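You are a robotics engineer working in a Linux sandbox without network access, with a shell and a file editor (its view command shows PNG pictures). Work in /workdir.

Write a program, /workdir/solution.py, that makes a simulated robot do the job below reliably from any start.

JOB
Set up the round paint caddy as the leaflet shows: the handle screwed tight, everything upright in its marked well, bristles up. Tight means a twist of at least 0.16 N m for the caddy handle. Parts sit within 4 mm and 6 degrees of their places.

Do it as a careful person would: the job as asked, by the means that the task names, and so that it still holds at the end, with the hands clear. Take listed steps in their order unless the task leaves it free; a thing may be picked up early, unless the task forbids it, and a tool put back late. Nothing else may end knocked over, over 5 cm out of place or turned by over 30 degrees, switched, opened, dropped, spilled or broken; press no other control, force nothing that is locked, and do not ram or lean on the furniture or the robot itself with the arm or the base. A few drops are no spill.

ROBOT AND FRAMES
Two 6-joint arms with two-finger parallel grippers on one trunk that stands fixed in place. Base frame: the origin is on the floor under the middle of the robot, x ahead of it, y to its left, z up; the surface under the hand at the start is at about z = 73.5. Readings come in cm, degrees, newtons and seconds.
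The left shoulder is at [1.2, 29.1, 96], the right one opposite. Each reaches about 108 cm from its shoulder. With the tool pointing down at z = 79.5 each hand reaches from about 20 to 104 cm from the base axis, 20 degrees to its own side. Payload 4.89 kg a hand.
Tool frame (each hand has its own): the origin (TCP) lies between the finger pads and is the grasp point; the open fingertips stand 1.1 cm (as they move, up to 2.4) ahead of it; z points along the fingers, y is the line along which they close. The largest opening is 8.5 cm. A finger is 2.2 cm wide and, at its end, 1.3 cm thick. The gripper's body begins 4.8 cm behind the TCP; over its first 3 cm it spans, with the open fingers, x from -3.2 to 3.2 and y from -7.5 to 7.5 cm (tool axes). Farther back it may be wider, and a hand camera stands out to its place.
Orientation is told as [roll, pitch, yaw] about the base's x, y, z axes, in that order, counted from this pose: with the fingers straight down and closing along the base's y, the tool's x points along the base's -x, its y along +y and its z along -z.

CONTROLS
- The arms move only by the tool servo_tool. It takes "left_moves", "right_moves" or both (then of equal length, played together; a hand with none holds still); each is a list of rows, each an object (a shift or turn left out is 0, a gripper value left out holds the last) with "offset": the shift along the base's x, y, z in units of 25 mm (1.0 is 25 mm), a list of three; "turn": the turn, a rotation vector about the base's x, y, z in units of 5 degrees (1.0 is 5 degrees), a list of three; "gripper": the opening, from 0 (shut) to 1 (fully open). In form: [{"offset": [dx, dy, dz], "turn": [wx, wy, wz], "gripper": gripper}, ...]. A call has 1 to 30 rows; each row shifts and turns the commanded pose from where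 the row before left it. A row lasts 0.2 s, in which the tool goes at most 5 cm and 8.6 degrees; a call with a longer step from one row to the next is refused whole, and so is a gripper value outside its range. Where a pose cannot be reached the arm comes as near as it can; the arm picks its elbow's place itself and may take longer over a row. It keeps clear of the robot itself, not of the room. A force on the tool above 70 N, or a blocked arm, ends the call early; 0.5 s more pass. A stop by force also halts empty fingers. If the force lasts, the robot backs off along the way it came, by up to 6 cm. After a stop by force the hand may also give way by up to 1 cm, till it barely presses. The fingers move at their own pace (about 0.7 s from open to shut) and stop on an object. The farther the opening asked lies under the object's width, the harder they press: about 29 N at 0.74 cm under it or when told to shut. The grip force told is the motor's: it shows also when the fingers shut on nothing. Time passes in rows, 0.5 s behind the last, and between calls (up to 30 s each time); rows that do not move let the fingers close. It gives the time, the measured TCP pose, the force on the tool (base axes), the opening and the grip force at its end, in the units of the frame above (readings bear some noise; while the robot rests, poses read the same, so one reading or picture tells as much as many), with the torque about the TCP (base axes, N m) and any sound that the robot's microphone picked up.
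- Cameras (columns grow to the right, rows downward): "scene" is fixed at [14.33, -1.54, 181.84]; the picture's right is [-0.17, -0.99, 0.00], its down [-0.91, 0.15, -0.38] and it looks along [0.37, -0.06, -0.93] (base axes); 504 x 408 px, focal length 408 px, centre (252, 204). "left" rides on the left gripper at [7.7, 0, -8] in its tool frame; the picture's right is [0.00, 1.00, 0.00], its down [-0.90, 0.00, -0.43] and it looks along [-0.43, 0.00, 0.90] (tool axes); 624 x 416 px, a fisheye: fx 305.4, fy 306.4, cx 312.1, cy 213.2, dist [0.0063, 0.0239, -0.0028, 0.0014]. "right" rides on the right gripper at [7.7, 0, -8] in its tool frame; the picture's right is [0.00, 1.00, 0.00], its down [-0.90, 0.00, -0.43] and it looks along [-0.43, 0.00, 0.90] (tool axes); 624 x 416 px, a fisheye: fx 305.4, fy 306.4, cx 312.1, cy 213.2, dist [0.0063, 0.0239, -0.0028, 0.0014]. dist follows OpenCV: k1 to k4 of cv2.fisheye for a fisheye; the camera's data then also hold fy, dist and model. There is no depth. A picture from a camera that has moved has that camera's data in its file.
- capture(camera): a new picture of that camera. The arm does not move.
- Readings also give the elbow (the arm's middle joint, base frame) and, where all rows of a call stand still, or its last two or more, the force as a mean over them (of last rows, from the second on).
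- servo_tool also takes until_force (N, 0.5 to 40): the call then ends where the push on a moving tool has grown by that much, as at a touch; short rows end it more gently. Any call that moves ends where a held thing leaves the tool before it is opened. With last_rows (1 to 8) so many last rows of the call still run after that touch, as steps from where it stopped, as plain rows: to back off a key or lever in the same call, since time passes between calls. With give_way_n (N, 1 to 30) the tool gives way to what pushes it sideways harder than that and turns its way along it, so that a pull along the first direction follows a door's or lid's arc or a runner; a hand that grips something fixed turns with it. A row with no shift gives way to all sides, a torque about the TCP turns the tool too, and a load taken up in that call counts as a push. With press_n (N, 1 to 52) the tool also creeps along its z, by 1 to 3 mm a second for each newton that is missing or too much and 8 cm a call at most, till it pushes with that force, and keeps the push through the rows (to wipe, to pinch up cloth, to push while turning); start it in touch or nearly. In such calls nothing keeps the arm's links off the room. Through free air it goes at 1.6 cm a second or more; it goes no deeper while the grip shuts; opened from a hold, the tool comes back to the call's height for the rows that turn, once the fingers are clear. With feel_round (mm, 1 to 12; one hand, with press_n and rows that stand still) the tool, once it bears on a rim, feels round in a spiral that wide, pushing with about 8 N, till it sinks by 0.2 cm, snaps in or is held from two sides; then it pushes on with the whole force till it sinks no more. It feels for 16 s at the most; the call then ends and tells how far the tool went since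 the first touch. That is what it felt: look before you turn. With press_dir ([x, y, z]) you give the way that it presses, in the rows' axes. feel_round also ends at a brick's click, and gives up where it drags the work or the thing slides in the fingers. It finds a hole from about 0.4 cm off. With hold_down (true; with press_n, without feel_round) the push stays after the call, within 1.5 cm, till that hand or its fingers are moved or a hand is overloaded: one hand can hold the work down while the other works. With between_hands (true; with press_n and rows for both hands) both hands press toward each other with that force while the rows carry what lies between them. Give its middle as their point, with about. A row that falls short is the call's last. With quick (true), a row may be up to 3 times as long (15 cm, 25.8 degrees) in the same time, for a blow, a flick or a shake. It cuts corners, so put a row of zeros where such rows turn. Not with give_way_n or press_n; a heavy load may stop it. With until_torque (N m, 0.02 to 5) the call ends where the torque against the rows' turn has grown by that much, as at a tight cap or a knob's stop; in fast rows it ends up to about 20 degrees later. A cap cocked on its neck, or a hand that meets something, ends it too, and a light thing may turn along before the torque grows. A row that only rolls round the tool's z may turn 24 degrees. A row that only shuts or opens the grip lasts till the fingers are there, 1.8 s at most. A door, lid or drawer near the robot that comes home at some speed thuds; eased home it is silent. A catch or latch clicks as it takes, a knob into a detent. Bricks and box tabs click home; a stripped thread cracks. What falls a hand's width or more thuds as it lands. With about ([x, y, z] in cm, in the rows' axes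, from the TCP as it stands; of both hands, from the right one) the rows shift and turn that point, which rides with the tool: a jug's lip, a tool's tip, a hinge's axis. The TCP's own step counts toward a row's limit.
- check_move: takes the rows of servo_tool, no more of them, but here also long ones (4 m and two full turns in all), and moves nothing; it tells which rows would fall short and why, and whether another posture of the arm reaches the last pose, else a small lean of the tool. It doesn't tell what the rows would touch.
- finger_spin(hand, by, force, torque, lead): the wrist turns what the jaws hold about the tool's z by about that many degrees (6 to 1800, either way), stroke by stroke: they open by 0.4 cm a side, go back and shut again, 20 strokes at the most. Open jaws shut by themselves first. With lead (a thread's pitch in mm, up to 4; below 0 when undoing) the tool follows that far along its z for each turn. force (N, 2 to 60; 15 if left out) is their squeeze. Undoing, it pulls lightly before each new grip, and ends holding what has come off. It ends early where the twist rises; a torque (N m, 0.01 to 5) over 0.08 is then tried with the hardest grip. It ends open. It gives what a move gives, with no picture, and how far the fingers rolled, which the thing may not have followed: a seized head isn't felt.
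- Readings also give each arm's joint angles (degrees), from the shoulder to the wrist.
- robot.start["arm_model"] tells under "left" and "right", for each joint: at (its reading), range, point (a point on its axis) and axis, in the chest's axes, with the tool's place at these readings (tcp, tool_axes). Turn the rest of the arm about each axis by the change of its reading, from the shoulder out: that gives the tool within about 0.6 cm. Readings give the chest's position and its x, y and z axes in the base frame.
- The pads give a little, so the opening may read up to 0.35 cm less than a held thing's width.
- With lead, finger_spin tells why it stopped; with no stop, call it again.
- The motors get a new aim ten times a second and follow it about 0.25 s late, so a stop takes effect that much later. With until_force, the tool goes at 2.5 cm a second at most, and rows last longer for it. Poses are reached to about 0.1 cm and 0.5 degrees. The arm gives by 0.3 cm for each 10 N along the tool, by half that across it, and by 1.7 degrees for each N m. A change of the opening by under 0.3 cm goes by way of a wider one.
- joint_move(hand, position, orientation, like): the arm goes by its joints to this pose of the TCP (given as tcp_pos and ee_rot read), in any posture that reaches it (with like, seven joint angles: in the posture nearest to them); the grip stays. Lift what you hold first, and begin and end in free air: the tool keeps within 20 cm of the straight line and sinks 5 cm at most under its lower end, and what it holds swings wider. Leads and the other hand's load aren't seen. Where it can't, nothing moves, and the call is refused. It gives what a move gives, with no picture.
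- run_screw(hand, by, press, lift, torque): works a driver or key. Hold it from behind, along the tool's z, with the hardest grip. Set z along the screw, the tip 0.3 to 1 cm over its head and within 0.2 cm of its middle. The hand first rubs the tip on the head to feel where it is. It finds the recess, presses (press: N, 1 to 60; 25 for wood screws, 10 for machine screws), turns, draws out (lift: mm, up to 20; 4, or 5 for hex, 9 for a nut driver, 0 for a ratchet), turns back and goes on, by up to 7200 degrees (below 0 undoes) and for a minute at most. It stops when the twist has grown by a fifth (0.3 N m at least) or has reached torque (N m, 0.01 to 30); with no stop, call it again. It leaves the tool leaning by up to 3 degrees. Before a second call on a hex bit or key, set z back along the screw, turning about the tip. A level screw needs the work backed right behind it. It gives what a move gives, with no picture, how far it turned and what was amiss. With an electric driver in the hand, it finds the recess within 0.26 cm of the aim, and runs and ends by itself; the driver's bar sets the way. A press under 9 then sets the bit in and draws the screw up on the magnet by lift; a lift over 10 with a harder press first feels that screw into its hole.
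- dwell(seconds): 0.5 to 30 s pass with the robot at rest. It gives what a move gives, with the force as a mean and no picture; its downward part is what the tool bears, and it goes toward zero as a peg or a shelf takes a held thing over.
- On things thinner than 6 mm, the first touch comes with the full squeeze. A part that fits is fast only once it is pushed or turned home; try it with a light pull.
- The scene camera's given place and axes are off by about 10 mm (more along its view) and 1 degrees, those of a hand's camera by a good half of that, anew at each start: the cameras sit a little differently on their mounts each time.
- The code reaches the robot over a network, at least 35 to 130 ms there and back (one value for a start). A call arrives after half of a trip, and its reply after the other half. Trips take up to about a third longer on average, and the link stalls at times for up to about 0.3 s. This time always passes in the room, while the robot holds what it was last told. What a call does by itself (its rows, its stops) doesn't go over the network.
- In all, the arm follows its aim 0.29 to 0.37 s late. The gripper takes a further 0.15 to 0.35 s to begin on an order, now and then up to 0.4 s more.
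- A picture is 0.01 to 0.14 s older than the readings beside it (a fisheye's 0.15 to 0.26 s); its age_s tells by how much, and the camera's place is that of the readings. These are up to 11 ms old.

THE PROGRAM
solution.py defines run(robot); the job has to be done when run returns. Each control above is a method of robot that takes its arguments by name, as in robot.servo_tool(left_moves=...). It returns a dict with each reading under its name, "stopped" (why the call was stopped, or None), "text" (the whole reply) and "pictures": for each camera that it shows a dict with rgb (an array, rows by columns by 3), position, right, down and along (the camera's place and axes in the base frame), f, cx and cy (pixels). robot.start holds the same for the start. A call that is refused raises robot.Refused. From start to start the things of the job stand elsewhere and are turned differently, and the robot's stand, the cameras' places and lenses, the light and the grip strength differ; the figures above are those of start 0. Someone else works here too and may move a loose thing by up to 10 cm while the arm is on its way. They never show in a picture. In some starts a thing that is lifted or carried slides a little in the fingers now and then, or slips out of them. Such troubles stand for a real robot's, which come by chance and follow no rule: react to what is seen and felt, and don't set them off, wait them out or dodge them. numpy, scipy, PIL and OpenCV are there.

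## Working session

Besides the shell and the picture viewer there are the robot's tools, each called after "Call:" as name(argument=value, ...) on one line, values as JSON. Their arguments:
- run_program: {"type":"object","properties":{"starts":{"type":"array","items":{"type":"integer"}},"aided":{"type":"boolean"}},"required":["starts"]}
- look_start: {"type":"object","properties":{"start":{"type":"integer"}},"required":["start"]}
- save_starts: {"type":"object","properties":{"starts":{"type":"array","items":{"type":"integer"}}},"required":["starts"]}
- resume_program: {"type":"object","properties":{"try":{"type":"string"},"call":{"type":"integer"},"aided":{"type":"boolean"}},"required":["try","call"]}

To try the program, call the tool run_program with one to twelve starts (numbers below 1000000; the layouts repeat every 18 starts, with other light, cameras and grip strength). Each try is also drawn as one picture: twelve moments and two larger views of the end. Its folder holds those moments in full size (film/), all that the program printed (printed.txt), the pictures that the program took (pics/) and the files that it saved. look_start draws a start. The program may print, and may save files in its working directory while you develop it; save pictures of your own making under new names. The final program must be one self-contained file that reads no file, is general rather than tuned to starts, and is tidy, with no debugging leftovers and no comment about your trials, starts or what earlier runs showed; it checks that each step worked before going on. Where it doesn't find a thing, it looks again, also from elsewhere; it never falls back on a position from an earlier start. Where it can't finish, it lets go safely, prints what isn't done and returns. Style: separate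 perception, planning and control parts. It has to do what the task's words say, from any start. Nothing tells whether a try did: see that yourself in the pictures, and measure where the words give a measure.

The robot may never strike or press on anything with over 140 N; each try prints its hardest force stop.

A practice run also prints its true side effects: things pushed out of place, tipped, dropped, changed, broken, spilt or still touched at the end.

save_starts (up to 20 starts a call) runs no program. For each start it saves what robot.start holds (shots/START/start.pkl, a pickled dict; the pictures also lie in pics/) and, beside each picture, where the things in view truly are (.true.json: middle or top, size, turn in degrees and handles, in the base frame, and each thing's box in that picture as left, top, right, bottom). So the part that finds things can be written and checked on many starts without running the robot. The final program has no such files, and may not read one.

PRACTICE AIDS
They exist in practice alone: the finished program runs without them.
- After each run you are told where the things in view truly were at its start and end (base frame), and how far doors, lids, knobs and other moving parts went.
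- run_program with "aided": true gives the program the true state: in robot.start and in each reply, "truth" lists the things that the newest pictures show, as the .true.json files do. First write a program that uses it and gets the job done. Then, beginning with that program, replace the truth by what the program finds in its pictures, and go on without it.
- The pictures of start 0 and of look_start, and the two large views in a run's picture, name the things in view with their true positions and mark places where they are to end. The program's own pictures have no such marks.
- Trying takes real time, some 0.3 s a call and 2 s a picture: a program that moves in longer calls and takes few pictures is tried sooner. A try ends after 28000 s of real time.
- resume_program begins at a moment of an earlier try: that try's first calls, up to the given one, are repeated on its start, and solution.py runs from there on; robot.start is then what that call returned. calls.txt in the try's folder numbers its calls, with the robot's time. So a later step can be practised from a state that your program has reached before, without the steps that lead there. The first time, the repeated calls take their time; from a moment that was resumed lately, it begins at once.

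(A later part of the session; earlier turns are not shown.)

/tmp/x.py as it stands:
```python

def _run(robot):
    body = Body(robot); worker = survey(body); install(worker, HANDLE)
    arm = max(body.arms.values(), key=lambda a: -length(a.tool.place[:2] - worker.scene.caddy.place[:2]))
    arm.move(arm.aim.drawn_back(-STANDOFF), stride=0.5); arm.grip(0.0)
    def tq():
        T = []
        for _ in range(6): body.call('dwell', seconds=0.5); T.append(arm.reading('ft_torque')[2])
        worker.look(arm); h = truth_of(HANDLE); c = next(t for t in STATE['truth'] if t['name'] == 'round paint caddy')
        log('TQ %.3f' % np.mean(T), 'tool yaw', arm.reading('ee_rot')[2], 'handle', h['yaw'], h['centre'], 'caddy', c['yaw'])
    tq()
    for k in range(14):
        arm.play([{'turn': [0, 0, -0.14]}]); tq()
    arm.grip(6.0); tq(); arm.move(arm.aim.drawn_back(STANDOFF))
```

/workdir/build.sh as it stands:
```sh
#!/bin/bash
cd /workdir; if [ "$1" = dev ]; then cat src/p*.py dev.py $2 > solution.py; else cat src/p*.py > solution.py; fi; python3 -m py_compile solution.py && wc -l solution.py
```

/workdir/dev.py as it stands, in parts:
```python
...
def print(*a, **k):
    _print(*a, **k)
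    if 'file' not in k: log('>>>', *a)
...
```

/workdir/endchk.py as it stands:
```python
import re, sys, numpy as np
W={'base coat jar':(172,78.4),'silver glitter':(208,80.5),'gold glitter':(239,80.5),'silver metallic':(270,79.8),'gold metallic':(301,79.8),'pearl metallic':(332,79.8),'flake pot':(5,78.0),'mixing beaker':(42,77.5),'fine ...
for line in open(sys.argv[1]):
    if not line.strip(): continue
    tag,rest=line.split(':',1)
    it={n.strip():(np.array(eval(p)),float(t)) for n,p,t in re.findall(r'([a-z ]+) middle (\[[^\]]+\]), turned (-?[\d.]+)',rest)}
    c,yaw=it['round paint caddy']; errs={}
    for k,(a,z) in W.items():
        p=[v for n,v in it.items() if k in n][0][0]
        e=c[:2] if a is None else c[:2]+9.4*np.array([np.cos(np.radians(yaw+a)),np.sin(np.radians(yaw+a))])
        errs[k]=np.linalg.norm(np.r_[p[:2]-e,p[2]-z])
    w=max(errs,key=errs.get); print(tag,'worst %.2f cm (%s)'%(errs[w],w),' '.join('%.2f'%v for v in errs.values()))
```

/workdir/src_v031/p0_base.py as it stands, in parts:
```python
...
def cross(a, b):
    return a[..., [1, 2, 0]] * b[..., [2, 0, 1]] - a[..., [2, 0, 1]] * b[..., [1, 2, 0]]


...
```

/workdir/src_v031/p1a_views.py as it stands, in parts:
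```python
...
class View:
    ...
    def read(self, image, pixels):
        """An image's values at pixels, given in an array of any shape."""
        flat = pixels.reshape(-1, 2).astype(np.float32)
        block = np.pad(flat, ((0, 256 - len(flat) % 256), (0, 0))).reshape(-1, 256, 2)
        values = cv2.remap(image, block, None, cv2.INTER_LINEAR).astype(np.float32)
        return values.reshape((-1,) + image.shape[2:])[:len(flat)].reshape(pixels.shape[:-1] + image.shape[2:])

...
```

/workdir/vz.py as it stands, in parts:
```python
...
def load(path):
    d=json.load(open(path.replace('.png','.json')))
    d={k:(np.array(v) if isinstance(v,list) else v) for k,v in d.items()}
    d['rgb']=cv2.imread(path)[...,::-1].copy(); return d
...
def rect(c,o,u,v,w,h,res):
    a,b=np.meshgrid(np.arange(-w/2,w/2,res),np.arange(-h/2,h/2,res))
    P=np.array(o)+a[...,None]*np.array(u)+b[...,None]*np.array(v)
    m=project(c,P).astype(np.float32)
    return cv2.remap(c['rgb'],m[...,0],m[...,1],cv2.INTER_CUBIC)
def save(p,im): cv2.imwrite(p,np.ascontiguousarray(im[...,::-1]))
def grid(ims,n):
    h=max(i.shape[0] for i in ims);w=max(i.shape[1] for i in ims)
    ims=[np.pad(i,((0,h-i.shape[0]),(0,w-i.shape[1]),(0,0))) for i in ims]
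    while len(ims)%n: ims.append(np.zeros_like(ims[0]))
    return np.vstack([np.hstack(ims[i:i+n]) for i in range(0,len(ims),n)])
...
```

```bash
cd /workdir && cat > end506.txt <<'E'
506: round paint caddy middle [72.1, -0.2, 76.3], turned -87.0 degrees; sealed base coat jar middle [72.9, 9.2, 78.4], turned 85.0 degrees; sealed silver glitter bottle middle [67.1, 7.9, 80.5], turned -120.0 degrees; sealed gold glitter bottle middle [63.8, 4.2, 80.5], turned -75.0 degrees; sealed silver metallic bottle middle [62.7, -0.6, 79.8], turned -144.0 degrees; sealed gold metallic bottle middle [64.3, -5.4, 79.8], turned 54.0 degrees; sealed pearl metallic bottle middle [68.1, -8.7, 79.8], turned -98.0 degrees; sealed flake pot middle [73.4, -9.4, 78.0], turned 29.0 degrees; blue mixing beaker middle [78.8, -6.8, 77.5], turned 102.0 degrees; fine detail brush middle [81.3, -2.3, 83.1], turned 48.0 degrees; narrow chip brush middle [81.2, 1.8, 83.1], turned 102.0 degrees; wide chip brush middle [78.6, 6.6, 83.1], turned 136.0 degrees; caddy handle middle [72.1, -0.2, 83.5], turned 130.0 degrees
507: round paint caddy middle [74.0, 0.4, 76.3], turned -94.0 degrees; sealed base coat jar middle [76.0, 9.6, 78.4], turned -131.0 degrees; sealed silver glitter bottle middle [70.3, 9.1, 80.5], turned 65.0 degrees; sealed gold glitter bottle middle [66.4, 5.8, 80.5], turned -34.0 degrees; sealed silver metallic bottle middle [64.7, 1.1, 79.8], turned 169.0 degrees; sealed gold metallic bottle middle [65.7, -3.9, 79.8], turned 111.0 degrees; sealed pearl metallic bottle middle [69.2, -7.5, 79.8], turned -48.0 degrees; sealed flake pot middle [74.2, -9.0, 78.0], turned -135.0 degrees; blue mixing beaker middle [79.8, -7.0, 77.5], turned 47.0 degrees; fine detail brush middle [82.9, -2.6, 83.1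], turned -159.0 degrees; narrow chip brush middle [83.4, 1.3, 83.1], turned 95.0 degrees; wide chip brush middle [81.2, 6.4, 83.1], turned 130.0 degrees; caddy handle middle [74.0, 0.4, 83.5], turned -57.0 degrees
508: round paint caddy middle [82.1, -8.8, 76.3], turned -90.0 degrees; sealed base coat jar middle [83.3, 0.6, 78.4], turned -8.0 degrees; sealed silver glitter bottle middle [77.5, -0.5, 80.5], turned 93.0 degrees; sealed gold glitter bottle middle [74.0, -3.9, 80.5], turned -40.0 degrees; sealed silver metallic bottle middle [72.6, -8.8, 79.8], turned 93.0 degrees; sealed gold metallic bottle middle [74.0, -13.8, 79.8], turned 58.0 degrees; sealed pearl metallic bottle middle [77.6, -17.1, 79.8], turned -169.0 degrees; sealed flake pot middle [82.8, -18.2, 78.0], turned -119.0 degrees; blue mixing beaker middle [88.5, -15.8, 77.5], turned 81.0 degrees; fine detail brush middle [91.1, -11.4, 83.1], turned 60.0 degrees; narrow chip brush middle [91.4, -7.4, 83.1], turned 99.0 degrees; wide chip brush middle [88.9, -2.4, 83.1], turned 134.0 degrees; caddy handle middle [82.1, -8.8, 83.5], turned -60.0 degrees
509: round paint caddy middle [68.5, -1.0, 76.3], turned -90.0 degrees; sealed base coat jar middle [69.7, 8.3, 78.4], turned 31.0 degrees; sealed silver glitter bottle middle [64.1, 7.4, 80.5], turned 175.0 degrees; sealed gold glitter bottle middle [60.4, 3.9, 80.5], turned 5.0 degrees; sealed silver metallic bottle middle [59.1, -0.9, 79.8], turned -136.0 degrees; sealed gold metallic bottle middle [60.3, -5.9, 79.8], turned -73.0 degrees; sealed pearl metallic bottle middle [64.1, -9.4, 79.8], turned 84.0 degrees; sealed flake pot middle [69.3, -10.5, 78.0], turned 140.0 degrees; blue mixing beaker middle [74.8, -8.0, 77.5], turned 96.0 degrees; fine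 detail brush middle [77.5, -3.6, 83.1], turned 89.0 degrees; narrow chip brush middle [77.8, 0.5, 83.1], turned -81.0 degrees; wide chip brush middle [75.3, 5.4, 83.1], turned -47.0 degrees; caddy handle middle [68.5, -1.0, 83.5], turned -89.0 degrees
510: round paint caddy middle [61.1, 4.6, 76.3], turned -92.0 degrees; sealed base coat jar middle [62.8, 14.0, 78.4], turned -67.0 degrees; sealed silver glitter bottle middle [57.0, 13.1, 80.5], turned 178.0 degrees; sealed gold glitter bottle middle [53.3, 9.8, 80.5], turned 108.0 degrees; sealed silver metallic bottle middle [51.7, 5.1, 79.8], turned -90.0 degrees; sealed gold metallic bottle middle [52.9, 0.1, 79.8], turned -39.0 degrees; sealed pearl metallic bottle middle [56.3, -3.5, 79.8], turned -9.0 degrees; sealed flake pot middle [61.6, -4.7, 78.0], turned -112.0 degrees; blue mixing beaker middle [67.1, -2.5, 77.5], turned -3.0 degrees; fine detail brush middle [70.0, 1.7, 83.1], turned -137.0 degrees; narrow chip brush middle [70.5, 5.7, 83.1], turned -84.0 degrees; wide chip brush middle [68.2, 10.8, 83.1], turned -49.0 degrees; caddy handle middle [61.1, 4.6, 83.5], turned 40.0 degrees
511: round paint caddy middle [68.5, -11.0, 76.3], turned -90.0 degrees; sealed base coat jar middle [69.8, -1.8, 78.4], turned -159.0 degrees; sealed silver glitter bottle middle [64.1, -2.7, 80.5], turned 44.0 degrees; sealed gold glitter bottle middle [60.5, -6.2, 80.5], turned -157.0 degrees; sealed silver metallic bottle middle [59.0, -10.9, 79.8], turned -167.0 degrees; sealed gold metallic bottle middle [60.4, -15.8, 79.8], turned 139.0 degrees; sealed pearl metallic bottle middle [64.0, -19.2, 79.8], turned 21.0 degrees; sealed flake pot middle [69.3, -20.3, 78.0], turned -105.0 degrees; blue mixing beaker middle [74.8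, -18.0, 77.5], turned 53.0 degrees; fine detail brush middle [77.5, -13.5, 83.1], turned 71.0 degrees; narrow chip brush middle [77.8, -9.6, 83.1], turned -81.0 degrees; wide chip brush middle [75.4, -4.6, 83.1], turned -47.0 degrees; caddy handle middle [68.5, -11.0, 83.5], turned -162.0 degrees
E
python3 endchk.py end506.txt; cp solution.py solution_v033.py; cp -r src src_v033; sed -n 40,150p runs/033_start509/calls.txt | cut -c1-200
```

```text
506 worst 0.16 cm (silver glitter) 0.04 0.16 0.01 0.09 0.06 0.03 0.11 0.07 0.04 0.11 0.05 0.00
507 worst 0.23 cm (fine detail) 0.05 0.17 0.10 0.09 0.08 0.19 0.04 0.01 0.23 0.09 0.13 0.00
508 worst 0.19 cm (silver glitter) 0.14 0.19 0.07 0.10 0.16 0.09 0.12 0.11 0.04 0.07 0.08 0.00
509 worst 0.15 cm (gold metallic) 0.11 0.10 0.07 0.10 0.15 0.10 0.14 0.02 0.04 0.03 0.08 0.00
510 worst 0.17 cm (silver metallic) 0.16 0.06 0.12 0.17 0.06 0.11 0.09 0.11 0.04 0.08 0.03 0.00
511 worst 0.14 cm (silver metallic) 0.11 0.01 0.07 0.14 0.06 0.13 0.07 0.02 0.10 0.07 0.03 0.00
40 61.2 s servo_tool
41 62.3 s dwell
42 62.4 s capture
43 81.6 s servo_tool
44 82.7 s dwell
45 82.8 s capture
46 84.0 s servo_tool
47 84.9 s servo_tool
48 85.9 s servo_tool
49 86.8 s servo_tool
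50 90.4 s servo_tool
51 92.4 s servo_tool
52 93.7 s servo_tool
53 94.8 s dwell
54 94.9 s capture
55 96.3 s servo_tool
56 101.5 s servo_tool
57 102.8 s dwell
58 102.8 s capture
59 104.3 s servo_tool
60 105.2 s servo_tool
61 106.2 s servo_tool
62 108.9 s servo_tool
63 110.6 s servo_tool
64 111.6 s servo_tool
65 112.7 s dwell
66 112.8 s capture
67 114.2 s servo_tool
68 115.2 s servo_tool
69 117.9 s servo_tool
70 119.7 s servo_tool
71 122.6 s servo_tool
72 127.0 s servo_tool
73 128.1 s dwell
74 128.2 s capture
75 129.4 s dwell
76 129.5 s capture
77 134.3 s servo_tool
78 137.3 s servo_tool
79 138.4 s dwell
80 138.5 s capture
81 139.9 s servo_tool
82 140.9 s servo_tool
83 143.5 s servo_tool
84 145.2 s servo_tool
85 146.2 s servo_tool
86 147.3 s dwell
87 147.4 s capture
88 148.9 s servo_tool
89 149.8 s servo_tool
90 150.8 s servo_tool
91 151.8 s servo_tool
92 154.2 s servo_tool
93 155.9 s servo_tool
94 156.9 s servo_tool
95 158.0 s dwell
96 158.1 s capture
97 159.6 s servo_tool
98 160.6 s servo_tool
99 161.5 s servo_tool
100 163.8 s servo_tool
101 165.6 s servo_tool
102 166.5 s servo_tool
103 167.6 s dwell
104 167.7 s capture
105 169.2 s servo_tool
106 170.3 s servo_tool
107 172.7 s servo_tool
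108 174.4 s servo_tool
109 175.4 s servo_tool
110 176.5 s dwell
111 176.6 s capture
112 178.1 s servo_tool
113 179.0 s servo_tool
114 181.5 s servo_tool
115 183.2 s servo_tool
116 184.2 s servo_tool
117 185.3 s dwell
118 185.4 s capture
119 186.8 s servo_tool
120 187.8 s servo_tool
121 188.7 s servo_tool
122 191.5 s servo_tool
123 193.2 s servo_tool
124 194.2 s servo_tool
125 195.3 s dwell
126 195.5 s capture
127 196.9 s servo_tool
128 197.9 s servo_tool
129 199.0 s servo_tool
130 199.9 s servo_tool
131 202.6 s servo_tool
132 204.4 s servo_tool
133 205.4 s servo_tool
134 206.5 s dwell
135 206.6 s capture
136 208.0 s servo_tool
137 210.6 s servo_tool
138 212.4 s servo_tool
139 216.0 s servo_tool
140 217.1 s dwell
141 217.2 s capture
142 222.4 s servo_tool
143 223.8 s servo_tool
144 225.7 s servo_tool
145 226.8 s dwell
146 226.9 s capture
147 230.6 s servo_tool
148 235.2 s servo_tool
149 236.3 s dwell
150 236.4 s capture
```

```bash
cd /workdir && ls runs/033_start509/pics/*.png | head -40 | xargs -n1 basename | tr '\n' ' '; echo; cat vz.py; cat runs/033_start509/pics/$(ls runs/033_start509/pics | grep json | sed -n 18p)
```

```text
000_left.png 000_right.png 000_scene.png 006_left.png 010_left.png 013_left.png 017_left.png 021_left.png 024_left.png 028_left.png 033_right.png 037_right.png 040_right.png 044_right.png 048_right.png 052_right.png 056_right.png 067_right.png 072_right.png 081_right.png 091_left.png 094_right.png 099_right.png 107_right.png 117_right.png 126_right.png 134_right.png 142_right.png 151_right.png 161_right.png 168_right.png 173_right.png 178_left.png 186_left.png 190_left.png 198_left.png 206_left.png 216_left.png 221_left.png 229_left.png 
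import pickle,numpy as np,cv2,json,sys
def load(path):
    d=json.load(open(path.replace('.png','.json')))
    d={k:(np.array(v) if isinstance(v,list) else v) for k,v in d.items()}
    d['rgb']=cv2.imread(path)[...,::-1].copy(); return d
def project(c,P):
    P=np.asarray(P,float); D=P-c['position']
    x=D@c['right'];y=D@c['down'];z=D@c['along']
    if c.get('model')=='fisheye':
        r=np.hypot(x,y)+1e-9; t=np.arctan2(r,z); k=c['dist']; t2=t*t
        td=t*(1+t2*(k[0]+t2*(k[1]+t2*(k[2]+t2*k[3]))))
        return np.stack([c['cx']+c['f']*td*x/r,c['cy']+c['fy']*td*y/r],-1)
    return np.stack([c['cx']+c['f']*x/z,c['cy']+c['f']*y/z],-1)
def rect(c,o,u,v,w,h,res):
    a,b=np.meshgrid(np.arange(-w/2,w/2,res),np.arange(-h/2,h/2,res))
    P=np.array(o)+a[...,None]*np.array(u)+b[...,None]*np.array(v)
    m=project(c,P).astype(np.float32)
    return cv2.remap(c['rgb'],m[...,0],m[...,1],cv2.INTER_CUBIC)
def save(p,im): cv2.imwrite(p,np.ascontiguousarray(im[...,::-1]))
def grid(ims,n):
    h=max(i.shape[0] for i in ims);w=max(i.shape[1] for i in ims)
    ims=[np.pad(i,((0,h-i.shape[0]),(0,w-i.shape[1]),(0,0))) for i in ims]
    while len(ims)%n: ims.append(np.zeros_like(ims[0]))
    return np.vstack([np.hstack(ims[i:i+n]) for i in range(0,len(ims),n)])
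if __name__=='__main__':
    out=sys.argv[1];n=int(sys.argv[2]);s=float(sys.argv[3])
    ims=[]
    for f in sys.argv[4:]:
        im=cv2.imread(f)[...,::-1]
        if 'left' in f or 'right' in f: im=im[::-1,::-1]
        im=cv2.resize(np.ascontiguousarray(im),None,fx=s,fy=s,interpolation=cv2.INTER_CUBIC if s>1 else cv2.INTER_AREA)
        cv2.putText(im,f.split('/')[-1][:-4],(4,16),0,0.5,(255,255,0),1)
        ims.append(im)
    save(out,grid(ims,n))
{"position": [73.45, -41.22, 91.83], "right": [-0.4994, 0.8664, -0.0015], "down": [0.7802, 0.4505, 0.4339], "along": [0.3766, 0.2155, -0.901], "f": 305.4, "cx": 312.1, "cy": 213.2, "fy": 306.4, "dist": [0.0063, 0.0239, -0.0028, 0.0014], "model": "fisheye", "age_s": 0.238}
```

```bash
cd /workdir/runs/033_start509/pics && python3 /workdir/vz.py /workdir/v/a.png 3 0.75 052_right.png 056_right.png 067_right.png 072_right.png 081_right.png 091_left.png 094_right.png 099_right.png 161_right.png 168_right.png 173_right.png 178_left.png; for f in 052_right 056_right 067_right 072_right 081_right 099_right 107_right 161_right 168_right 173_right 186_left 190_left 198_left 206_left; do echo $f $(python3 -c "import json;d=json.load(open('$f.json'));print(d['position'],d['right'],d['along'])"); done; sed -n 150,200p ../calls.txt | tr '\n' ';'
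```

```text
052_right [60.21, -10.98, 101.69] [-0.8625, 0.5059, -0.0033] [0.2705, 0.4556, -0.8481]
056_right [73.07, -41.38, 98.79] [-0.4994, 0.8664, -0.0016] [0.3764, 0.2152, -0.9011]
067_right [73.45, -41.22, 91.83] [-0.4994, 0.8664, -0.0015] [0.3766, 0.2155, -0.901]
072_right [61.76, -4.95, 100.37] [-0.4987, 0.8667, 0.0023] [0.3812, 0.2217, -0.8975]
081_right [61.81, -4.88, 100.43] [-0.5068, 0.862, 0.0013] [0.3738, 0.2212, -0.9007]
099_right [62.12, -4.77, 100.29] [-0.5043, 0.8635, -0.007] [0.3773, 0.2131, -0.9013]
107_right [61.85, -4.91, 100.4] [-0.5058, 0.8626, 0.0002] [0.3769, 0.2213, -0.8995]
161_right [61.78, -4.87, 100.43] [-0.4988, 0.8668, 0.003] [0.3767, 0.22, -0.8998]
168_right [50.73, -15.38, 94.9] [-0.0084, 1.0, -0.0028] [0.4299, 0.001, -0.9029]
173_right [50.7, -15.24, 98.67] [-0.0084, 1.0, -0.0034] [0.4301, 0.0006, -0.9028]
186_left [52.76, -10.0, 91.82] [0.7081, 0.7061, -0.0015] [0.3074, -0.3102, -0.8996]
190_left [61.81, 2.99, 100.51] [0.5034, 0.8641, -0.0015] [0.3809, -0.2234, -0.8972]
198_left [61.68, 2.95, 96.7] [0.5027, 0.8644, -0.0035] [0.3809, -0.2252, -0.8968]
206_left [61.06, 36.39, 94.11] [-0.2571, 0.9664, -0.0032] [0.4174, 0.1081, -0.9022]
150 236.4 s capture;151 237.5 s servo_tool;152 241.0 s servo_tool;153 242.0 s servo_tool;154 243.9 s servo_tool;155 245.5 s servo_tool;156 246.6 s dwell;157 246.7 s capture;158 248.1 s servo_tool;159 251.7 s servo_tool;160 252.8 s dwell;161 252.8 s capture;162 254.4 s servo_tool;163 255.3 s servo_tool;164 256.3 s servo_tool;165 260.4 s servo_tool;166 261.9 s servo_tool;167 263.0 s dwell;168 263.1 s capture;169 331.7 s finger_spin;170 379.9 s finger_spin;171 381.6 s servo_tool;172 386.2 s servo_tool;173 387.3 s dwell;174 387.4 s capture;175 388.5 s servo_tool;176 392.1 s servo_tool;177 393.1 s servo_tool;178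 394.0 s servo_tool;179 395.0 s servo_tool;180 396.9 s servo_tool;181 399.1 s servo_tool;182 400.2 s dwell;183 400.3 s capture;184 401.7 s servo_tool;185 408.7 s servo_tool;186 410.9 s servo_tool;187 412.0 s dwell;188 412.1 s capture;189 413.5 s servo_tool;190 414.5 s servo_tool;191 415.4 s servo_tool;192 416.4 s servo_tool;193 422.1 s servo_tool;194 423.2 s dwell;195 423.3 s capture;196 424.8 s servo_tool;197 426.7 s servo_tool;198 427.8 s dwell;199 427.9 s capture;200 434.4 s servo_tool;
```

View /workdir/v/a.png

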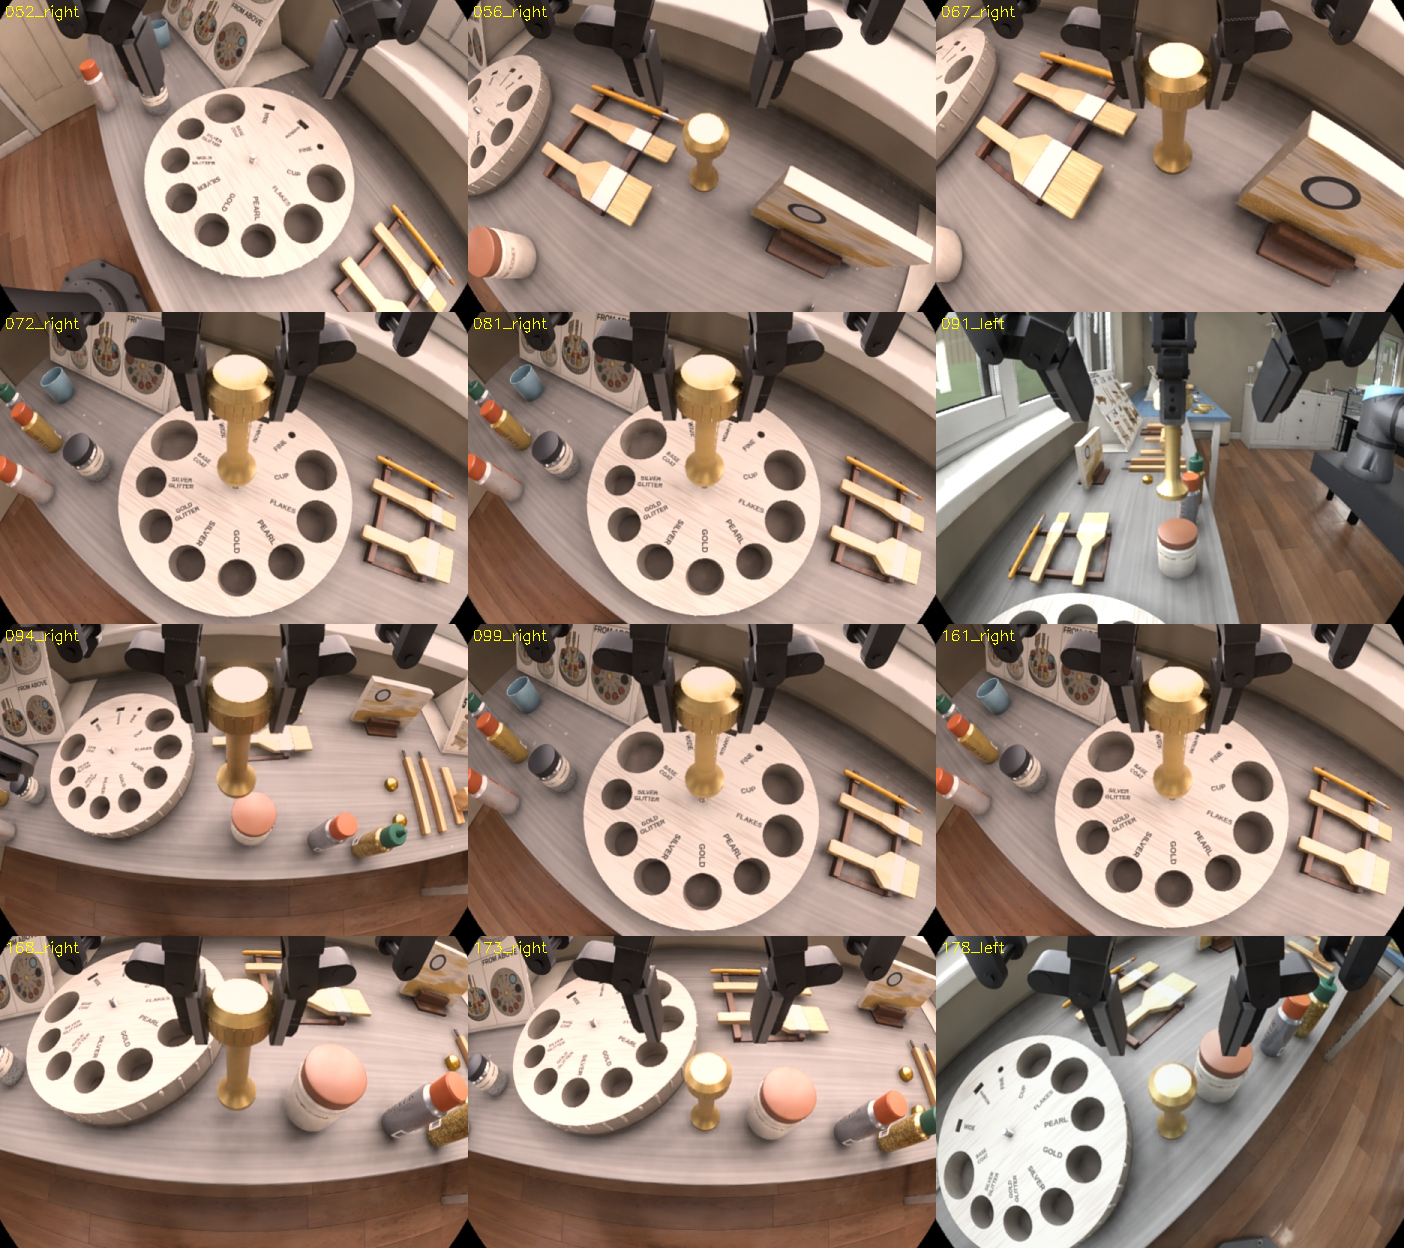

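```bash
cd /workdir && echo "STATE['limit'] = 480" > /tmp/x.py && ./build.sh dev /tmp/x.py
```

```text
2429 solution.py
```

Call:
run_program(starts=[509,504], aided=true)

```text
start 509: the program crashed; ended at 481 s after 213 calls; force stops 0; side effects: none; picture: runs/034_start509/film.png
truly, at the start (base frame, cm): round paint caddy middle [68.5, -1.0, 76.3], turned -90.0 degrees; sealed base coat jar middle [58.3, -23.1, 77.2], turned 4.0 degrees; sealed silver glitter bottle middle [60.5, 40.3, 79.3], turned 162.0 degrees; sealed gold glitter bottle middle [54.3, -40.5, 79.3], turned 7.0 degrees; sealed silver metallic bottle middle [56.0, -33.3, 78.6], turned 133.0 degrees; sealed gold metallic bottle middle [60.0, 29.7, 78.6], turned -43.0 degrees; sealed pearl metallic bottle middle [53.3, 23.8, 78.6], turned 112.0 degrees; sealed flake pot middle [61.8, 17.9, 76.8], turned 165.0 degrees; blue mixing beaker middle [68.5, 38.4, 76.3], turned 129.0 degrees; fine detail brush middle [83.9, -24.5, 75.1], turned 5.0 degrees; narrow chip brush middle [79.4, -24.8, 75.1], turned 5.0 degrees; wide chip brush middle [72.7, -25.4, 75.1], turned 5.0 degrees; caddy handle middle [80.1, -37.4, 79.1], turned -85.0 degrees; brass knob middle [58.0, -49.5, 74.4], turned 90.0 degrees; brass knob middle [65.0, -49.5, 74.4], turned 90.0 degrees; easel mast middle [64.0, -55.5, 74.2], turned -90.0 degrees
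truly, at the end (base frame, cm): round paint caddy middle [68.5, -1.0, 76.3], turned -90.0 degrees; sealed base coat jar middle [69.9, 8.2, 78.4], turned 16.0 degrees; sealed silver glitter bottle middle [60.5, 40.3, 79.3], turned 162.0 degrees; sealed gold glitter bottle middle [60.5, 3.9, 80.5], turned 5.0 degrees; sealed silver metallic bottle middle [56.0, -33.3, 78.6], turned 133.0 degrees; sealed gold metallic bottle middle [60.0, 29.7, 78.6], turned -43.0 degrees; sealed pearl metallic bottle middle [53.3, 23.8, 78.6], turned 112.0 degrees; sealed flake pot middle [69.4, -10.4, 78.0], turned 139.0 degrees; blue mixing beaker middle [74.7, -8.0, 77.5], turned 111.0 degrees; fine detail brush middle [83.9, -24.5, 75.1], turned 5.0 degrees; narrow chip brush middle [79.4, -24.8, 75.1], turned 5.0 degrees; wide chip brush middle [72.7, -25.4, 75.1], turned 5.0 degrees; caddy handle middle [68.5, -1.0, 83.5], turned -78.0 degrees; brush rest middle [77.4, -23.9, 74.3], turned -85.0 degrees; leaflet middle [83.6, 35.2, 86.8], turned -90.0 degrees
Trying again: the base coat jar is not seen where it was.
Traceback (most recent call last):
  File "solution.py", line 2424, in run
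    try: _run(robot)
         ~~~~^^^^^^^
  File "solution.py", line 2340, in run
    install(worker, part)
    ~~~~~~~^^^^^^^^^^^^^^
  File "solution.py", line 2307, in install
    transfer(worker, part)
    ~~~~~~~~^^^^^^^^^^^^^^
  File "solution.py", line 2287, in transfer
    worker.seat(worker.pass_over(arm) if part.is_brush else arm)
    ~~~~~~~~~~~^^^^^^^^^^^^^^^^^^^^^^^^^^^^^^^^^^^^^^^^^^^^^^^^^
  File "solution.py", line 2150, in seat
    self.release(arm, place)
    ~~~~~~~~~~~~^^^^^^^^^^^^
  File "solution.py", line 1961, in release
    self.go(arm, arm.aim.drawn_back(STANDOFF), stride=1.5)
    ~~~~~~~^^^^^^^^^^^^^^^^^^^^^^^^^^^^^^^^^^^^^^^^^^^^^^^
  File "solution.py", line 1918, in go
    stopped = arm.move(*goals, **options)
  File "solution.py", line 1789, in move
    return self.play(rows, **options)
           ~~~~~~~~~^^^^^^^^^^^^^^^^^
  File "solution.py", line 2372, in g
    r = f(*a, **k)
  File "solution.py", line 1763, in play
    stopped = self.body.call("servo_tool", **{f"{self.hand}_moves": rows[:MOST_ROWS]}, **options)
  File "solution.py", line 2373, in g
    if after: after(r, *a, **k)
              ~~~~~^^^^^^^^^^^^
  File "solution.py", line 2379, in _call
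    if body.state['clock'] > STATE.get('t0', 0) + STATE.get('limit', 2400): raise SystemError('too long')
                                                                            ^^^^^^^^^^^^^^^^^^^^^^^^^^^^^
SystemError: too long

start 504: the program crashed; ended at 481 s after 207 calls; force stops 0; side effects: none; picture: runs/034_start504/film.png
truly, at the start (base frame, cm): round paint caddy middle [58.5, -6.0, 76.3], turned -90.0 degrees; sealed base coat jar middle [43.1, -26.6, 77.2], turned 142.0 degrees; sealed silver glitter bottle middle [52.8, 27.6, 79.3], turned -42.0 degrees; sealed gold glitter bottle middle [50.8, -46.4, 79.3], turned 131.0 degrees; sealed silver metallic bottle middle [50.5, -24.3, 78.6], turned -87.0 degrees; sealed gold metallic bottle middle [53.1, 11.4, 78.6], turned 113.0 degrees; sealed pearl metallic bottle middle [51.5, 18.2, 78.6], turned 6.0 degrees; sealed flake pot middle [49.0, 40.1, 76.8], turned -11.0 degrees; blue mixing beaker middle [44.5, 18.8, 76.3], turned -174.0 degrees; fine detail brush middle [72.1, -29.3, 75.1], turned 10.0 degrees; narrow chip brush middle [67.7, -30.1, 75.1], turned 10.0 degrees; wide chip brush middle [61.0, -31.3, 75.1], turned 10.0 degrees; caddy handle middle [61.5, -44.3, 79.1], turned -122.0 degrees; little moon picture middle [69.5, -56.5, 79.8], turned -90.0 degrees; brass knob middle [55.0, -54.5, 74.4], turned 90.0 degrees; easel mast middle [54.0, -60.5, 74.2], turned -90.0 degrees
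truly, at the end (base frame, cm): round paint caddy middle [58.5, -6.0, 76.3], turned -90.0 degrees; sealed base coat jar middle [59.8, 3.4, 78.4], turned 134.0 degrees; sealed silver glitter bottle middle [54.2, 2.3, 80.5], turned -59.0 degrees; sealed gold glitter bottle middle [50.3, -1.2, 80.5], turned -170.0 degrees; sealed silver metallic bottle middle [50.5, -24.3, 78.6], turned -87.0 degrees; sealed gold metallic bottle middle [53.1, 11.4, 78.6], turned 113.0 degrees; sealed pearl metallic bottle middle [51.5, 18.2, 78.6], turned 6.0 degrees; sealed flake pot middle [59.3, -15.4, 78.0], turned -37.0 degrees; blue mixing beaker middle [64.9, -12.9, 77.5], turned 168.0 degrees; fine detail brush middle [72.1, -29.3, 75.1], turned 10.0 degrees; narrow chip brush middle [67.7, -30.1, 75.1], turned 10.0 degrees; wide chip brush middle [61.0, -31.3, 75.1], turned 10.0 degrees; caddy handle middle [58.5, -6.0, 83.5], turned -88.0 degrees; brush rest middle [65.5, -29.4, 74.3], turned -80.0 degrees; leaflet middle [73.5, 31.7, 86.8], turned -93.0 degrees
Traceback (most recent call last):
  File "solution.py", line 2424, in run
    try: _run(robot)
         ~~~~^^^^^^^
  File "solution.py", line 2340, in run
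    install(worker, part)
    ~~~~~~~^^^^^^^^^^^^^^
  File "solution.py", line 2307, in install
    transfer(worker, part)
    ~~~~~~~~^^^^^^^^^^^^^^
  File "solution.py", line 2287, in transfer
    worker.seat(worker.pass_over(arm) if part.is_brush else arm)
    ~~~~~~~~~~~^^^^^^^^^^^^^^^^^^^^^^^^^^^^^^^^^^^^^^^^^^^^^^^^^
  File "solution.py", line 2150, in seat
    self.release(arm, place)
    ~~~~~~~~~~~~^^^^^^^^^^^^
  File "solution.py", line 1959, in release
    arm.grip(hold.opening)
    ~~~~~~~~^^^^^^^^^^^^^^
  File "solution.py", line 1801, in grip
    self.play([{"gripper": float(np.clip(opening / FULL_OPENING, 0.0, 1.0))}])
    ~~~~~~~~~^^^^^^^^^^^^^^^^^^^^^^^^^^^^^^^^^^^^^^^^^^^^^^^^^^^^^^^^^^^^^^^^^
  File "solution.py", line 2372, in g
    r = f(*a, **k)
  File "solution.py", line 1763, in play
    stopped = self.body.call("servo_tool", **{f"{self.hand}_moves": rows[:MOST_ROWS]}, **options)
  File "solution.py", line 2373, in g
    if after: after(r, *a, **k)
              ~~~~~^^^^^^^^^^^^
  File "solution.py", line 2379, in _call
    if body.state['clock'] > STATE.get('t0', 0) + STATE.get('limit', 2400): raise SystemError('too long')
                                                                            ^^^^^^^^^^^^^^^^^^^^^^^^^^^^^
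SystemError: too long
```

```bash
cd /workdir && cp solution_v033.py solution.py; sed -n 1,32p runs/034_start509/log.txt | cut -c1-260; echo; sed -n 1,22p runs/034_start504/log.txt | cut -c1-260; echo; grep -h -A12 "SCREW_IN" runs/02[2-9]*/log.txt runs/03[01]*/log.txt | grep "lower left" | awk '{print $4}' | sort | uniq -c | sort -k2 -n | tr '\n' ';'
```

```text
[23]  caddy v0,1,2,3,4,5,6 [68.46 -1.07] -90.01 share 1.00
[42]  caddy v0,1,2,3,4,5,6,7,8,9,10,11,12 [68.47 -1.03] -89.99 share 0.99
[42]  find_missing v0,1,2,3,4,5,6,7,8,9,10,11,12 missing [] {}
[42] PLAN caddy handle  right lean 0 cost 0.6  t 62.4 cpu 22 mem 310 22:16
[45]  recheck v13 missing [] [ 80.14 -37.41  79.1 ] moved [0.02 0.05 0.  ] q 0.60 TRUE [80.1, -37.4, 79.1] tilt 0 yaw -85.0
[52]  grip r [ 80.2  -37.32  84.04] [ 0.   0.  29.9] F[-0.2 -0.8  0.8] o3.56 width 3.52 err [-0.1   0.04 -0.14]
[55] SCREW_IN
[63]   stop servo_tool stopped in row 17 (right hand): the force on the tool changed by as mu [] r [68.58 -0.99 88.95] [ 0.1 -0.4 29.8] F[1.4 1.2 0.1] o3.56 
[64]   stop servo_tool stopped in row 4 (right hand): the force on the tool changed by as muc [] r [68.58 -0.99 88.95] [ 0.1 -0.4 29.8] F[-1.   0.6  0.8] o3.56 
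[64]  lower left 0.51 err [0.07 0.01 0.51] r [68.58 -0.99 88.95] [ 0.1 -0.4 29.8] F[-1.   0.6  0.8] o3.56
[67]   stop finger_spin None [] r [68.46 -1.06 88.64] [  -0.5   -0.2 -130.1] F[-0.4  0.6 -0.1] o5.29 {'fingers rolled': 1060.0}
[68]   stop finger_spin the twist at the wrist rose to the torque asked for [] r [68.53 -1.02 88.66] [ 0.6  0.4 28.6] F[ 0.1 -0.4  0.1] o5.28 {'fingers rolled': 381.0}
[69] PLAN mixing beaker  left lean 0 cost 0.6  t 235.3 cpu 24 mem 310 22:18
[73]  recheck v17 missing [] [68.48 38.43 76.3 ] moved [ 0.02 -0.07  0.  ] q 0.81 TRUE [68.5, 38.4, 76.3] tilt 0 yaw 129.0
[80]  grip l [68.49 38.45 79.2 ] [ 0.   0.2 15.2] F[-0.1 -0.1 -0.5] o4.92 width 4.94 err [-0.02  0.02 -0.  ]
[91]  lower left 0.01 err [-0.08  0.02  0.01] l [74.65 -8.03 80.41] [ 0.1  0.  -2.8] F[ 0.8 -0.4  0.2] o4.92
[97]  seat mixing beaker v21 (array([-0.07, -0.02,  0.  ]), 'lean 0.0') sh 0.74 pr 0.94 [74.73 -8.04 77.5 ] TRUE [74.7, -8.0, 77.5] tilt 0 yaw 111.0
[97] PLAN flake pot  right lean 0 cost 0.6  t 284.2 cpu 26 mem 310 22:19
[101]  recheck v22 missing [] [61.8  17.93 76.8 ] moved [0.01 0.01 0.  ] q 0.72 TRUE [61.8, 17.9, 76.8] tilt 0 yaw 165.0
[112]  grip r [62.   17.86 79.43] [ 0.1  0.4 45. ] F[-0.1  0.  -0.8] o4.35 width 4.40 err [-0.09 -0.19 -0.13]
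[123]  lower left 0.16 err [-0.05 -0.03  0.16] r [ 69.35 -10.37  80.79] [-0.1  0.6 19.6] F[ 0.4 -0.1 -0.9] o4.35
[125]   SLID
[134]   stop servo_tool stopped in row 25 (right hand): the force on the tool changed by as mu [] r [ 69.46 -10.41  80.64] [-0.1  0.6 20.1] F[-0.3  0.3 -0.2] o4.35 
[134]  lower left 0.01 err [ 0.07 -0.04  0.01] r [ 69.46 -10.41  80.64] [-0.1  0.6 20.1] F[-0.3  0.3 -0.2] o4.35
[140]  seat flake pot v28 (array([ 0.02, -0.02,  0.  ]), 'lean 0.0') sh 0.78 pr 1.00 [ 69.29 -10.41  78.  ] TRUE [69.4, -10.4, 78.0] tilt 0 yaw 139.0
[140] PLAN base coat jar  right lean 0 cost 0.6  t 357.1 cpu 28 mem 310 22:19
[143]  recheck v29 missing ['base coat jar'] [ 58.26 -23.07  77.2 ] moved [0. 0. 0.] q 0.00 TRUE [54.2, -14.3, 77.2] tilt 0 yaw 9.0
[143] >>> Trying again: the base coat jar is not seen where it was.
[155]  seat base coat jar v30,31,32,33 None sh 0.20 pr 0.03 [69.78  8.26 78.4 ] TRUE [54.2, -14.3, 77.2] tilt 0 yaw 9.0
[155]  recheck v30,31,32,33 missing ['base coat jar']
[155]  find_missing v30,31,32,33 missing [] {'base coat jar': ([54.2, -14.3, 77.2], np.float64(1.0))}
[155] PLAN base coat jar  right lean 0 cost 0.6  t 381.4 cpu 31 mem 310 22:20

[23]  caddy v0,1,2,3,4,5,6 [58.49 -6.05] -89.92 share 0.99
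[42]  caddy v0,1,2,3,4,5,6,7,8,9,10,11,12 [58.47 -6.03] -89.96 share 0.99
[42]  find_missing v0,1,2,3,4,5,6,7,8,9,10,11,12 missing [] {}
[42] PLAN caddy handle  right lean 0 cost 0.5  t 62.6 cpu 23 mem 300 22:17
[45]  recheck v13 missing [] [ 61.47 -44.3   79.1 ] moved [0.03 0.04 0.  ] q 0.64 TRUE [61.5, -44.3, 79.1] tilt 0 yaw -122.0
[52]  grip r [ 61.52 -44.32  83.9 ] [  0.    0.1 -14.9] F[ 0.4 -0.2  0.6] o3.49 width 3.52 err [-0.06 -0.   -0.  ]
[55] SCREW_IN
[63]   stop servo_tool stopped in row 17 (right hand): the force on the tool changed by as mu [] r [58.56 -5.97 88.81] [ 0.2  0.  14.9] F[-1.6  0.6 -0.9] o3.49 
[64]   stop servo_tool stopped in row 4 (right hand): the force on the tool changed by as muc [] r [58.56 -5.97 88.81] [ 0.2 -0.1 14.9] F[-0.6 -0.1  0.2] o3.49 
[64]  lower left 0.51 err [0.03 0.06 0.51] r [58.56 -5.97 88.81] [ 0.2 -0.1 14.9] F[-0.6 -0.1  0.2] o3.49
[67]   stop finger_spin None [] r [58.51 -5.97 88.49] [   0.1    0.2 -124. ] F[ 0.3 -0.3  0.2] o5.13 {'fingers rolled': 1040.0}
[68]   stop finger_spin the twist at the wrist rose to the torque asked for [] r [58.49 -5.98 88.44] [ 0.6  0.  17.9] F[ 1.1  0.1 -0.4] o5.13 {'fingers rolled': 382.0}
[69] PLAN mixing beaker  right lean 0 cost 0.6  t 238.3 cpu 25 mem 300 22:18
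[72]  recheck v17 missing [] [44.43 18.79 76.3 ] moved [ 0.17 -0.03  0.  ] q 0.87 TRUE [44.5, 18.8, 76.3] tilt 0 yaw -174.0
[78]  grip r [44.47 18.81 79.11] [-0.4  0.  29.9] F[-0.2 -0.5  0.2] o4.93 width 4.94 err [-0.04  0.    0.09]
[88]   stop servo_tool stopped in row 23 (right hand): the force on the tool changed by as mu [] r [ 64.91 -13.02  81.21] [ 0.1  0.1 12.2] F[-0.6  0.1 -0.1] o4.93 
[89]  lower left 0.01 err [0.01 0.05 0.01] r [ 64.84 -12.93  80.32] [ 0.1  0.1 12.2] F[-0.5  0.6  0.1] o4.93
[95]  seat mixing beaker v21 (array([0.06, 0.02, 0.  ]), 'lean 0.0') sh 0.89 pr 0.96 [ 64.78 -12.98  77.5 ] TRUE [64.9, -12.9, 77.5] tilt 0 yaw 168.0
[95] PLAN flake pot  left lean 0 cost 1.0  t 283.4 cpu 27 mem 300 22:19
[99]  recheck v22 missing [] [49.01 39.99 76.8 ] moved [0.05 0.05 0.  ] q 0.71 TRUE [49.0, 40.1, 76.8] tilt 0 yaw -11.0
[104]  grip l [49.11 39.95 79.38] [-0.3 -0.1 15. ] F[0.  0.5 0. ] o4.33 width 4.40 err [-0.08 -0.07 -0.08]
[115]  lower left 0.02 err [-0.01  0.09  0.02] l [ 59.34 -15.29  80.6 ] [-0.2 -0.4 -9.6] F[ 0.3 -0.1 -1.7] o4.33

      1 -0.04;      2 -0.03;      2 -0.01;      1 -0.00;      4 0.00;      5 0.01;      4 0.02;      1 0.03;      2 0.04;      3 0.06;      1 0.07;      2 0.08;      2 0.09;      2 0.11;      1 0.12;      1 0.22;      1 0.42;      2 0.46;      2 0.47;      5 0.48;      6 0.49;     12 0.50;      6 0.51;      7 0.52;      4 0.53;      1 0.55;      1 1.13;      1 1.16;      1 1.21;      1 1.25;      2 1.27;      3 1.28;      6 1.29;      2 1.30;      1 1.31;      2 1.32;      2 1.33;
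```

```bash
cd /workdir && cat src/p3a_robot.py; python3 - <<'E'
import glob,re
for f in sorted(glob.glob('/workdir/runs/02[2-9]*/log.txt')+glob.glob('/workdir/runs/03[014]*/log.txt')):
    L=open(f).read().split('\n'); out=[]; on=False
    for l in L:
        if 'SCREW_IN' in l: on=True
        if 'finger_spin' in l: on=False
        if on and 'lower left' in l:
            m=re.search(r'lower left (\S+) err (\[.*?\]) (\w) (\[.*?\]) (\[.*?\])',l); out.append(m.group(1)+m.group(3)+m.group(5).replace('  ',' '))
    if len(out)!=1 or 0: print(f.split('/')[-2],out)
E
```

```text
# ======================================================================================
# Control: moves and readings
# ======================================================================================

ROW_SHIFT, ROW_TURN, MOST_ROWS = 2.5, 5.0, 30


class Arm:
    """One arm. It keeps count of the commanded pose, from which the robot counts each row."""

    def __init__(self, body, hand):
        self.body, self.hand = body, hand
        self.mount = np.zeros(6)
        self.aim = self.tool
        self.hold = None            # on the part that it carries
        self.imprint = None         # how its own camera saw that part when the hold was last known

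    def reading(self, name):
        return np.array(self.body.state[f"{self.hand}_{name}"], float)

    @property
    def tool(self):
        angles = Rotation.from_euler("xyz", self.reading("ee_rot"), degrees=True)
        return Pose(self.reading("tcp_pos"), angles.as_matrix() @ FINGERS_DOWN)

    @property
    def opening(self):
        return float(self.reading("opening"))

    def carried(self):
        """The part in the fingers, as solids in the room."""
        return [solid.moved(self.tool @ self.hold.held) for solid in self.hold.part.solids()] if self.hold else []

    def play(self, rows, **options):
        """Plays rows. Gives the reason if the robot stopped early."""
        stopped = None
        while rows and not stopped:
            stopped = self.body.call("servo_tool", **{f"{self.hand}_moves": rows[:MOST_ROWS]}, **options)
            rows = rows[MOST_ROWS:]
        if not stopped and length(self.tool.place - self.aim.place) > 1.2:
            stopped = "the arm fell short"
        if stopped or not same_pose(self.tool, self.aim, 0.25):
            self.aim = self.tool
        return stopped

    def rows_to(self, goal, stride):
        """Rows for a straight way that begins and ends gently; `stride` is the longest row."""
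        way = [self.aim] + sweep(self.hand, self.aim, goal)
        turned = sum(length(turn_vector(b.axes @ a.axes.T)) for a, b in zip(way, way[1:]))
        count = max(length(goal.place - self.aim.place) / stride, turned / min(7.5, 3.0 * stride))
        speeds = np.ones(1) if count < 0.5 else np.r_[0.4, np.ones(int(np.ceil(count - 0.8))), 0.4]
        rows = []
        for pose in sweep(self.hand, self.aim, goal, np.cumsum(speeds) / speeds.sum()):
            rows.append({"offset": ((pose.place - self.aim.place) / ROW_SHIFT).tolist(),
                         "turn": (turn_vector(pose.axes @ self.aim.axes.T) / ROW_TURN).tolist()})
            self.aim = pose
        return rows

    def move(self, *goals, stride=4.0, opening=None, **options):
        """Goes through the goals, pausing at each corner. Gives the reason if the robot stopped early."""
        rows = [row for goal in goals for row in self.rows_to(goal, stride) + [{}]][:-1]
        if opening is not None:
            rows[0]["gripper"] = opening / FULL_OPENING
        return self.play(rows, **options)

    def settle(self, goal, point=(0.0, 0.0, 0.0)):
        """Moves to a goal in free air and corrects until a point that rides with the tool is in its place."""
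        for _ in range(4):
            if length(self.tool @ point - goal @ point) < 0.07 and angle_between(self.tool.x, goal.x) < 0.8:
                self.aim = goal
                return
            self.aim = self.tool
            self.move(goal, stride=1.5)

    def grip(self, opening):
        self.play([{"gripper": float(np.clip(opening / FULL_OPENING, 0.0, 1.0))}])

    def screw(self, angle, torque):
        """Screws what is between the fingers in or, with an angle below 0, out, until the twist rises to the torque.
        Gives whether it did, and how far the fingers rolled."""
        rolled = 0.0
        for _ in range(6):
            by = float(np.copysign(min(abs(angle) - rolled, 1800.0), angle))
            self.body.call("finger_spin", hand=self.hand, by=by, force=20.0, torque=torque, lead=float(np.sign(angle)))
            self.aim, rolled = self.tool, rolled + abs(self.body.state["fingers rolled"])
            tight = "rose to the torque" in self.body.state["text"]
            if tight or rolled > abs(angle) - 30.0:
                break
        return tight, rolled

    def look(self):
        self.body.call("dwell", seconds=0.5)
        picture = self.body.robot.capture(camera=self.hand)["pictures"][self.hand]
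        other = self.body.arms[OTHER[self.hand]]
        other_hand = [solid.moved(other.tool) for solid in hand_solids(other.opening)]
        return View(picture, self.hand, self.tool, self.opening, self.mount, other_hand)


class Body:
    """The robot with its latest readings."""

    def __init__(self, robot):
        self.robot, self.state = robot, robot.start
        self.arms = {hand: Arm(self, hand) for hand in HANDS}

    def call(self, control, **arguments):
        try:
            self.state = getattr(self.robot, control)(**arguments)
        except self.robot.Refused as refusal:
            for arm in self.arms.values():
                arm.aim = arm.tool
            raise Trouble(f"{control} was refused: {refusal}") from refusal
        return self.state["stopped"]
022_start191 ['1.29r[ 0.  0. 31.5]', '0.52r[ 0.  0.1 31.5]']
023_start184 ['1.25r[ 0.1 0.2 15.2]', '0.49r[ 0. -0.1 15. ]']
023_start197 ['1.16r[ 0.  0.3 15. ]', '1.32r[ 0.  0.2 15. ]', '1.32r[-0.3 -0.5 15. ]', '0.53r[ 0. -0.9 15.5]']
024_start200 ['1.30r[-0.3 -0.2 18.2]', '0.51r[ 0.3 -0.1 18.1]']
024_start201 ['1.13r[ 0.  0.4 26.3]', '0.42r[-0.2 -0.1 26.4]']
025_start210 ['1.29l[ -0.1  0. -14.2]', '1.31l[ 0.3  0.1 -14.7]', '1.27l[ -0.1 -1.1 -14.8]', '0.46l[ 0.2 -0.7 -14.3]']
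025_start213 ['1.28r[-0.3 0.2 15.1]', '1.27r[-0.4 0.1 15.1]', '1.21r[ 0.3 -0.1 15.4]', '0.52r[ 0. -0.5 15.3]']
026_start211 ['1.33r[ 0. -0.5 11.6]', '0.50r[-0.3 -0.4 12.1]']
030_start404 ['1.33l[ 0.2 -0.1 -14.9]', '0.52l[ 0.1  0. -14.8]']
030_start405 ['1.29r[ 0.1 0.1 14.5]', '0.52r[ 0.1 0. 14.5]']
031_start410 ['1.29r[-0.1 0.1 28.1]', '1.29r[ 0.2 0.1 28.5]', '1.29r[-0.1 -0.1 28.3]', '1.28r[ 0.4 -0.1 28.3]', '1.28r[-0.1 -0.5 28.3]', '0.49r[-0.1 0. 28.4]']
031_start415 ['1.30r[ 0.  0.2 28. ]', '0.50r[ 0. -0.2 27.5]']
```

```bash
cd /workdir && ls runs/032_start504/pics/*.png | xargs -n1 basename | sed -n 16,28p | tr '\n' ' '; python3 - <<'E'
import glob,cv2,numpy as np,vz,re
ims=[]
C={500:(73.1,-0.7),501:(78.5,-6),502:(62.2,3.8),503:(73.5,-11),504:(58.5,-6),505:(70,10.1),506:(72.1,-.2),507:(74,.4),508:(82.1,-8.8),509:(68.5,-1),510:(61.1,4.6),511:(68.5,-11)}
for r in sorted(glob.glob('runs/03[23]_start*')):
    k=int(r[-3:]); F=sorted(glob.glob(r+'/pics/*.png'),key=lambda f:int(f.split('/')[-1].split('_')[0]))[-5:]
    c=np.array([*C[k],82.0]); best=None
    for f in F:
        d=vz.load(f); n=d['position']-c; n/=np.linalg.norm(n)
        s=abs(n[2]-0.7)
        if best is None or s<best[0]: best=(s,d,n)
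    _,d,n=best; u=np.cross([0,0,1.],n); u/=np.linalg.norm(u); w=np.cross(u,n)
    im=np.ascontiguousarray(vz.rect(d,c,u,w,35,35,0.1)); cv2.putText(im,str(k),(4,18),0,0.6,(255,0,0),2); ims.append(im)
vz.save('v/a.png',vz.grid(ims,4))
E
cd runs/032_start504/pics; python3 /workdir/vz.py /workdir/v/b.png 3 0.7 $(ls *.png | sed -n 20,25p)
```

```text
052_right.png 056_right.png 068_right.png 073_right.png 080_right.png 088_right.png 096_left.png 100_left.png 103_left.png 106_left.png 110_left.png 113_left.png 116_left.png 
```

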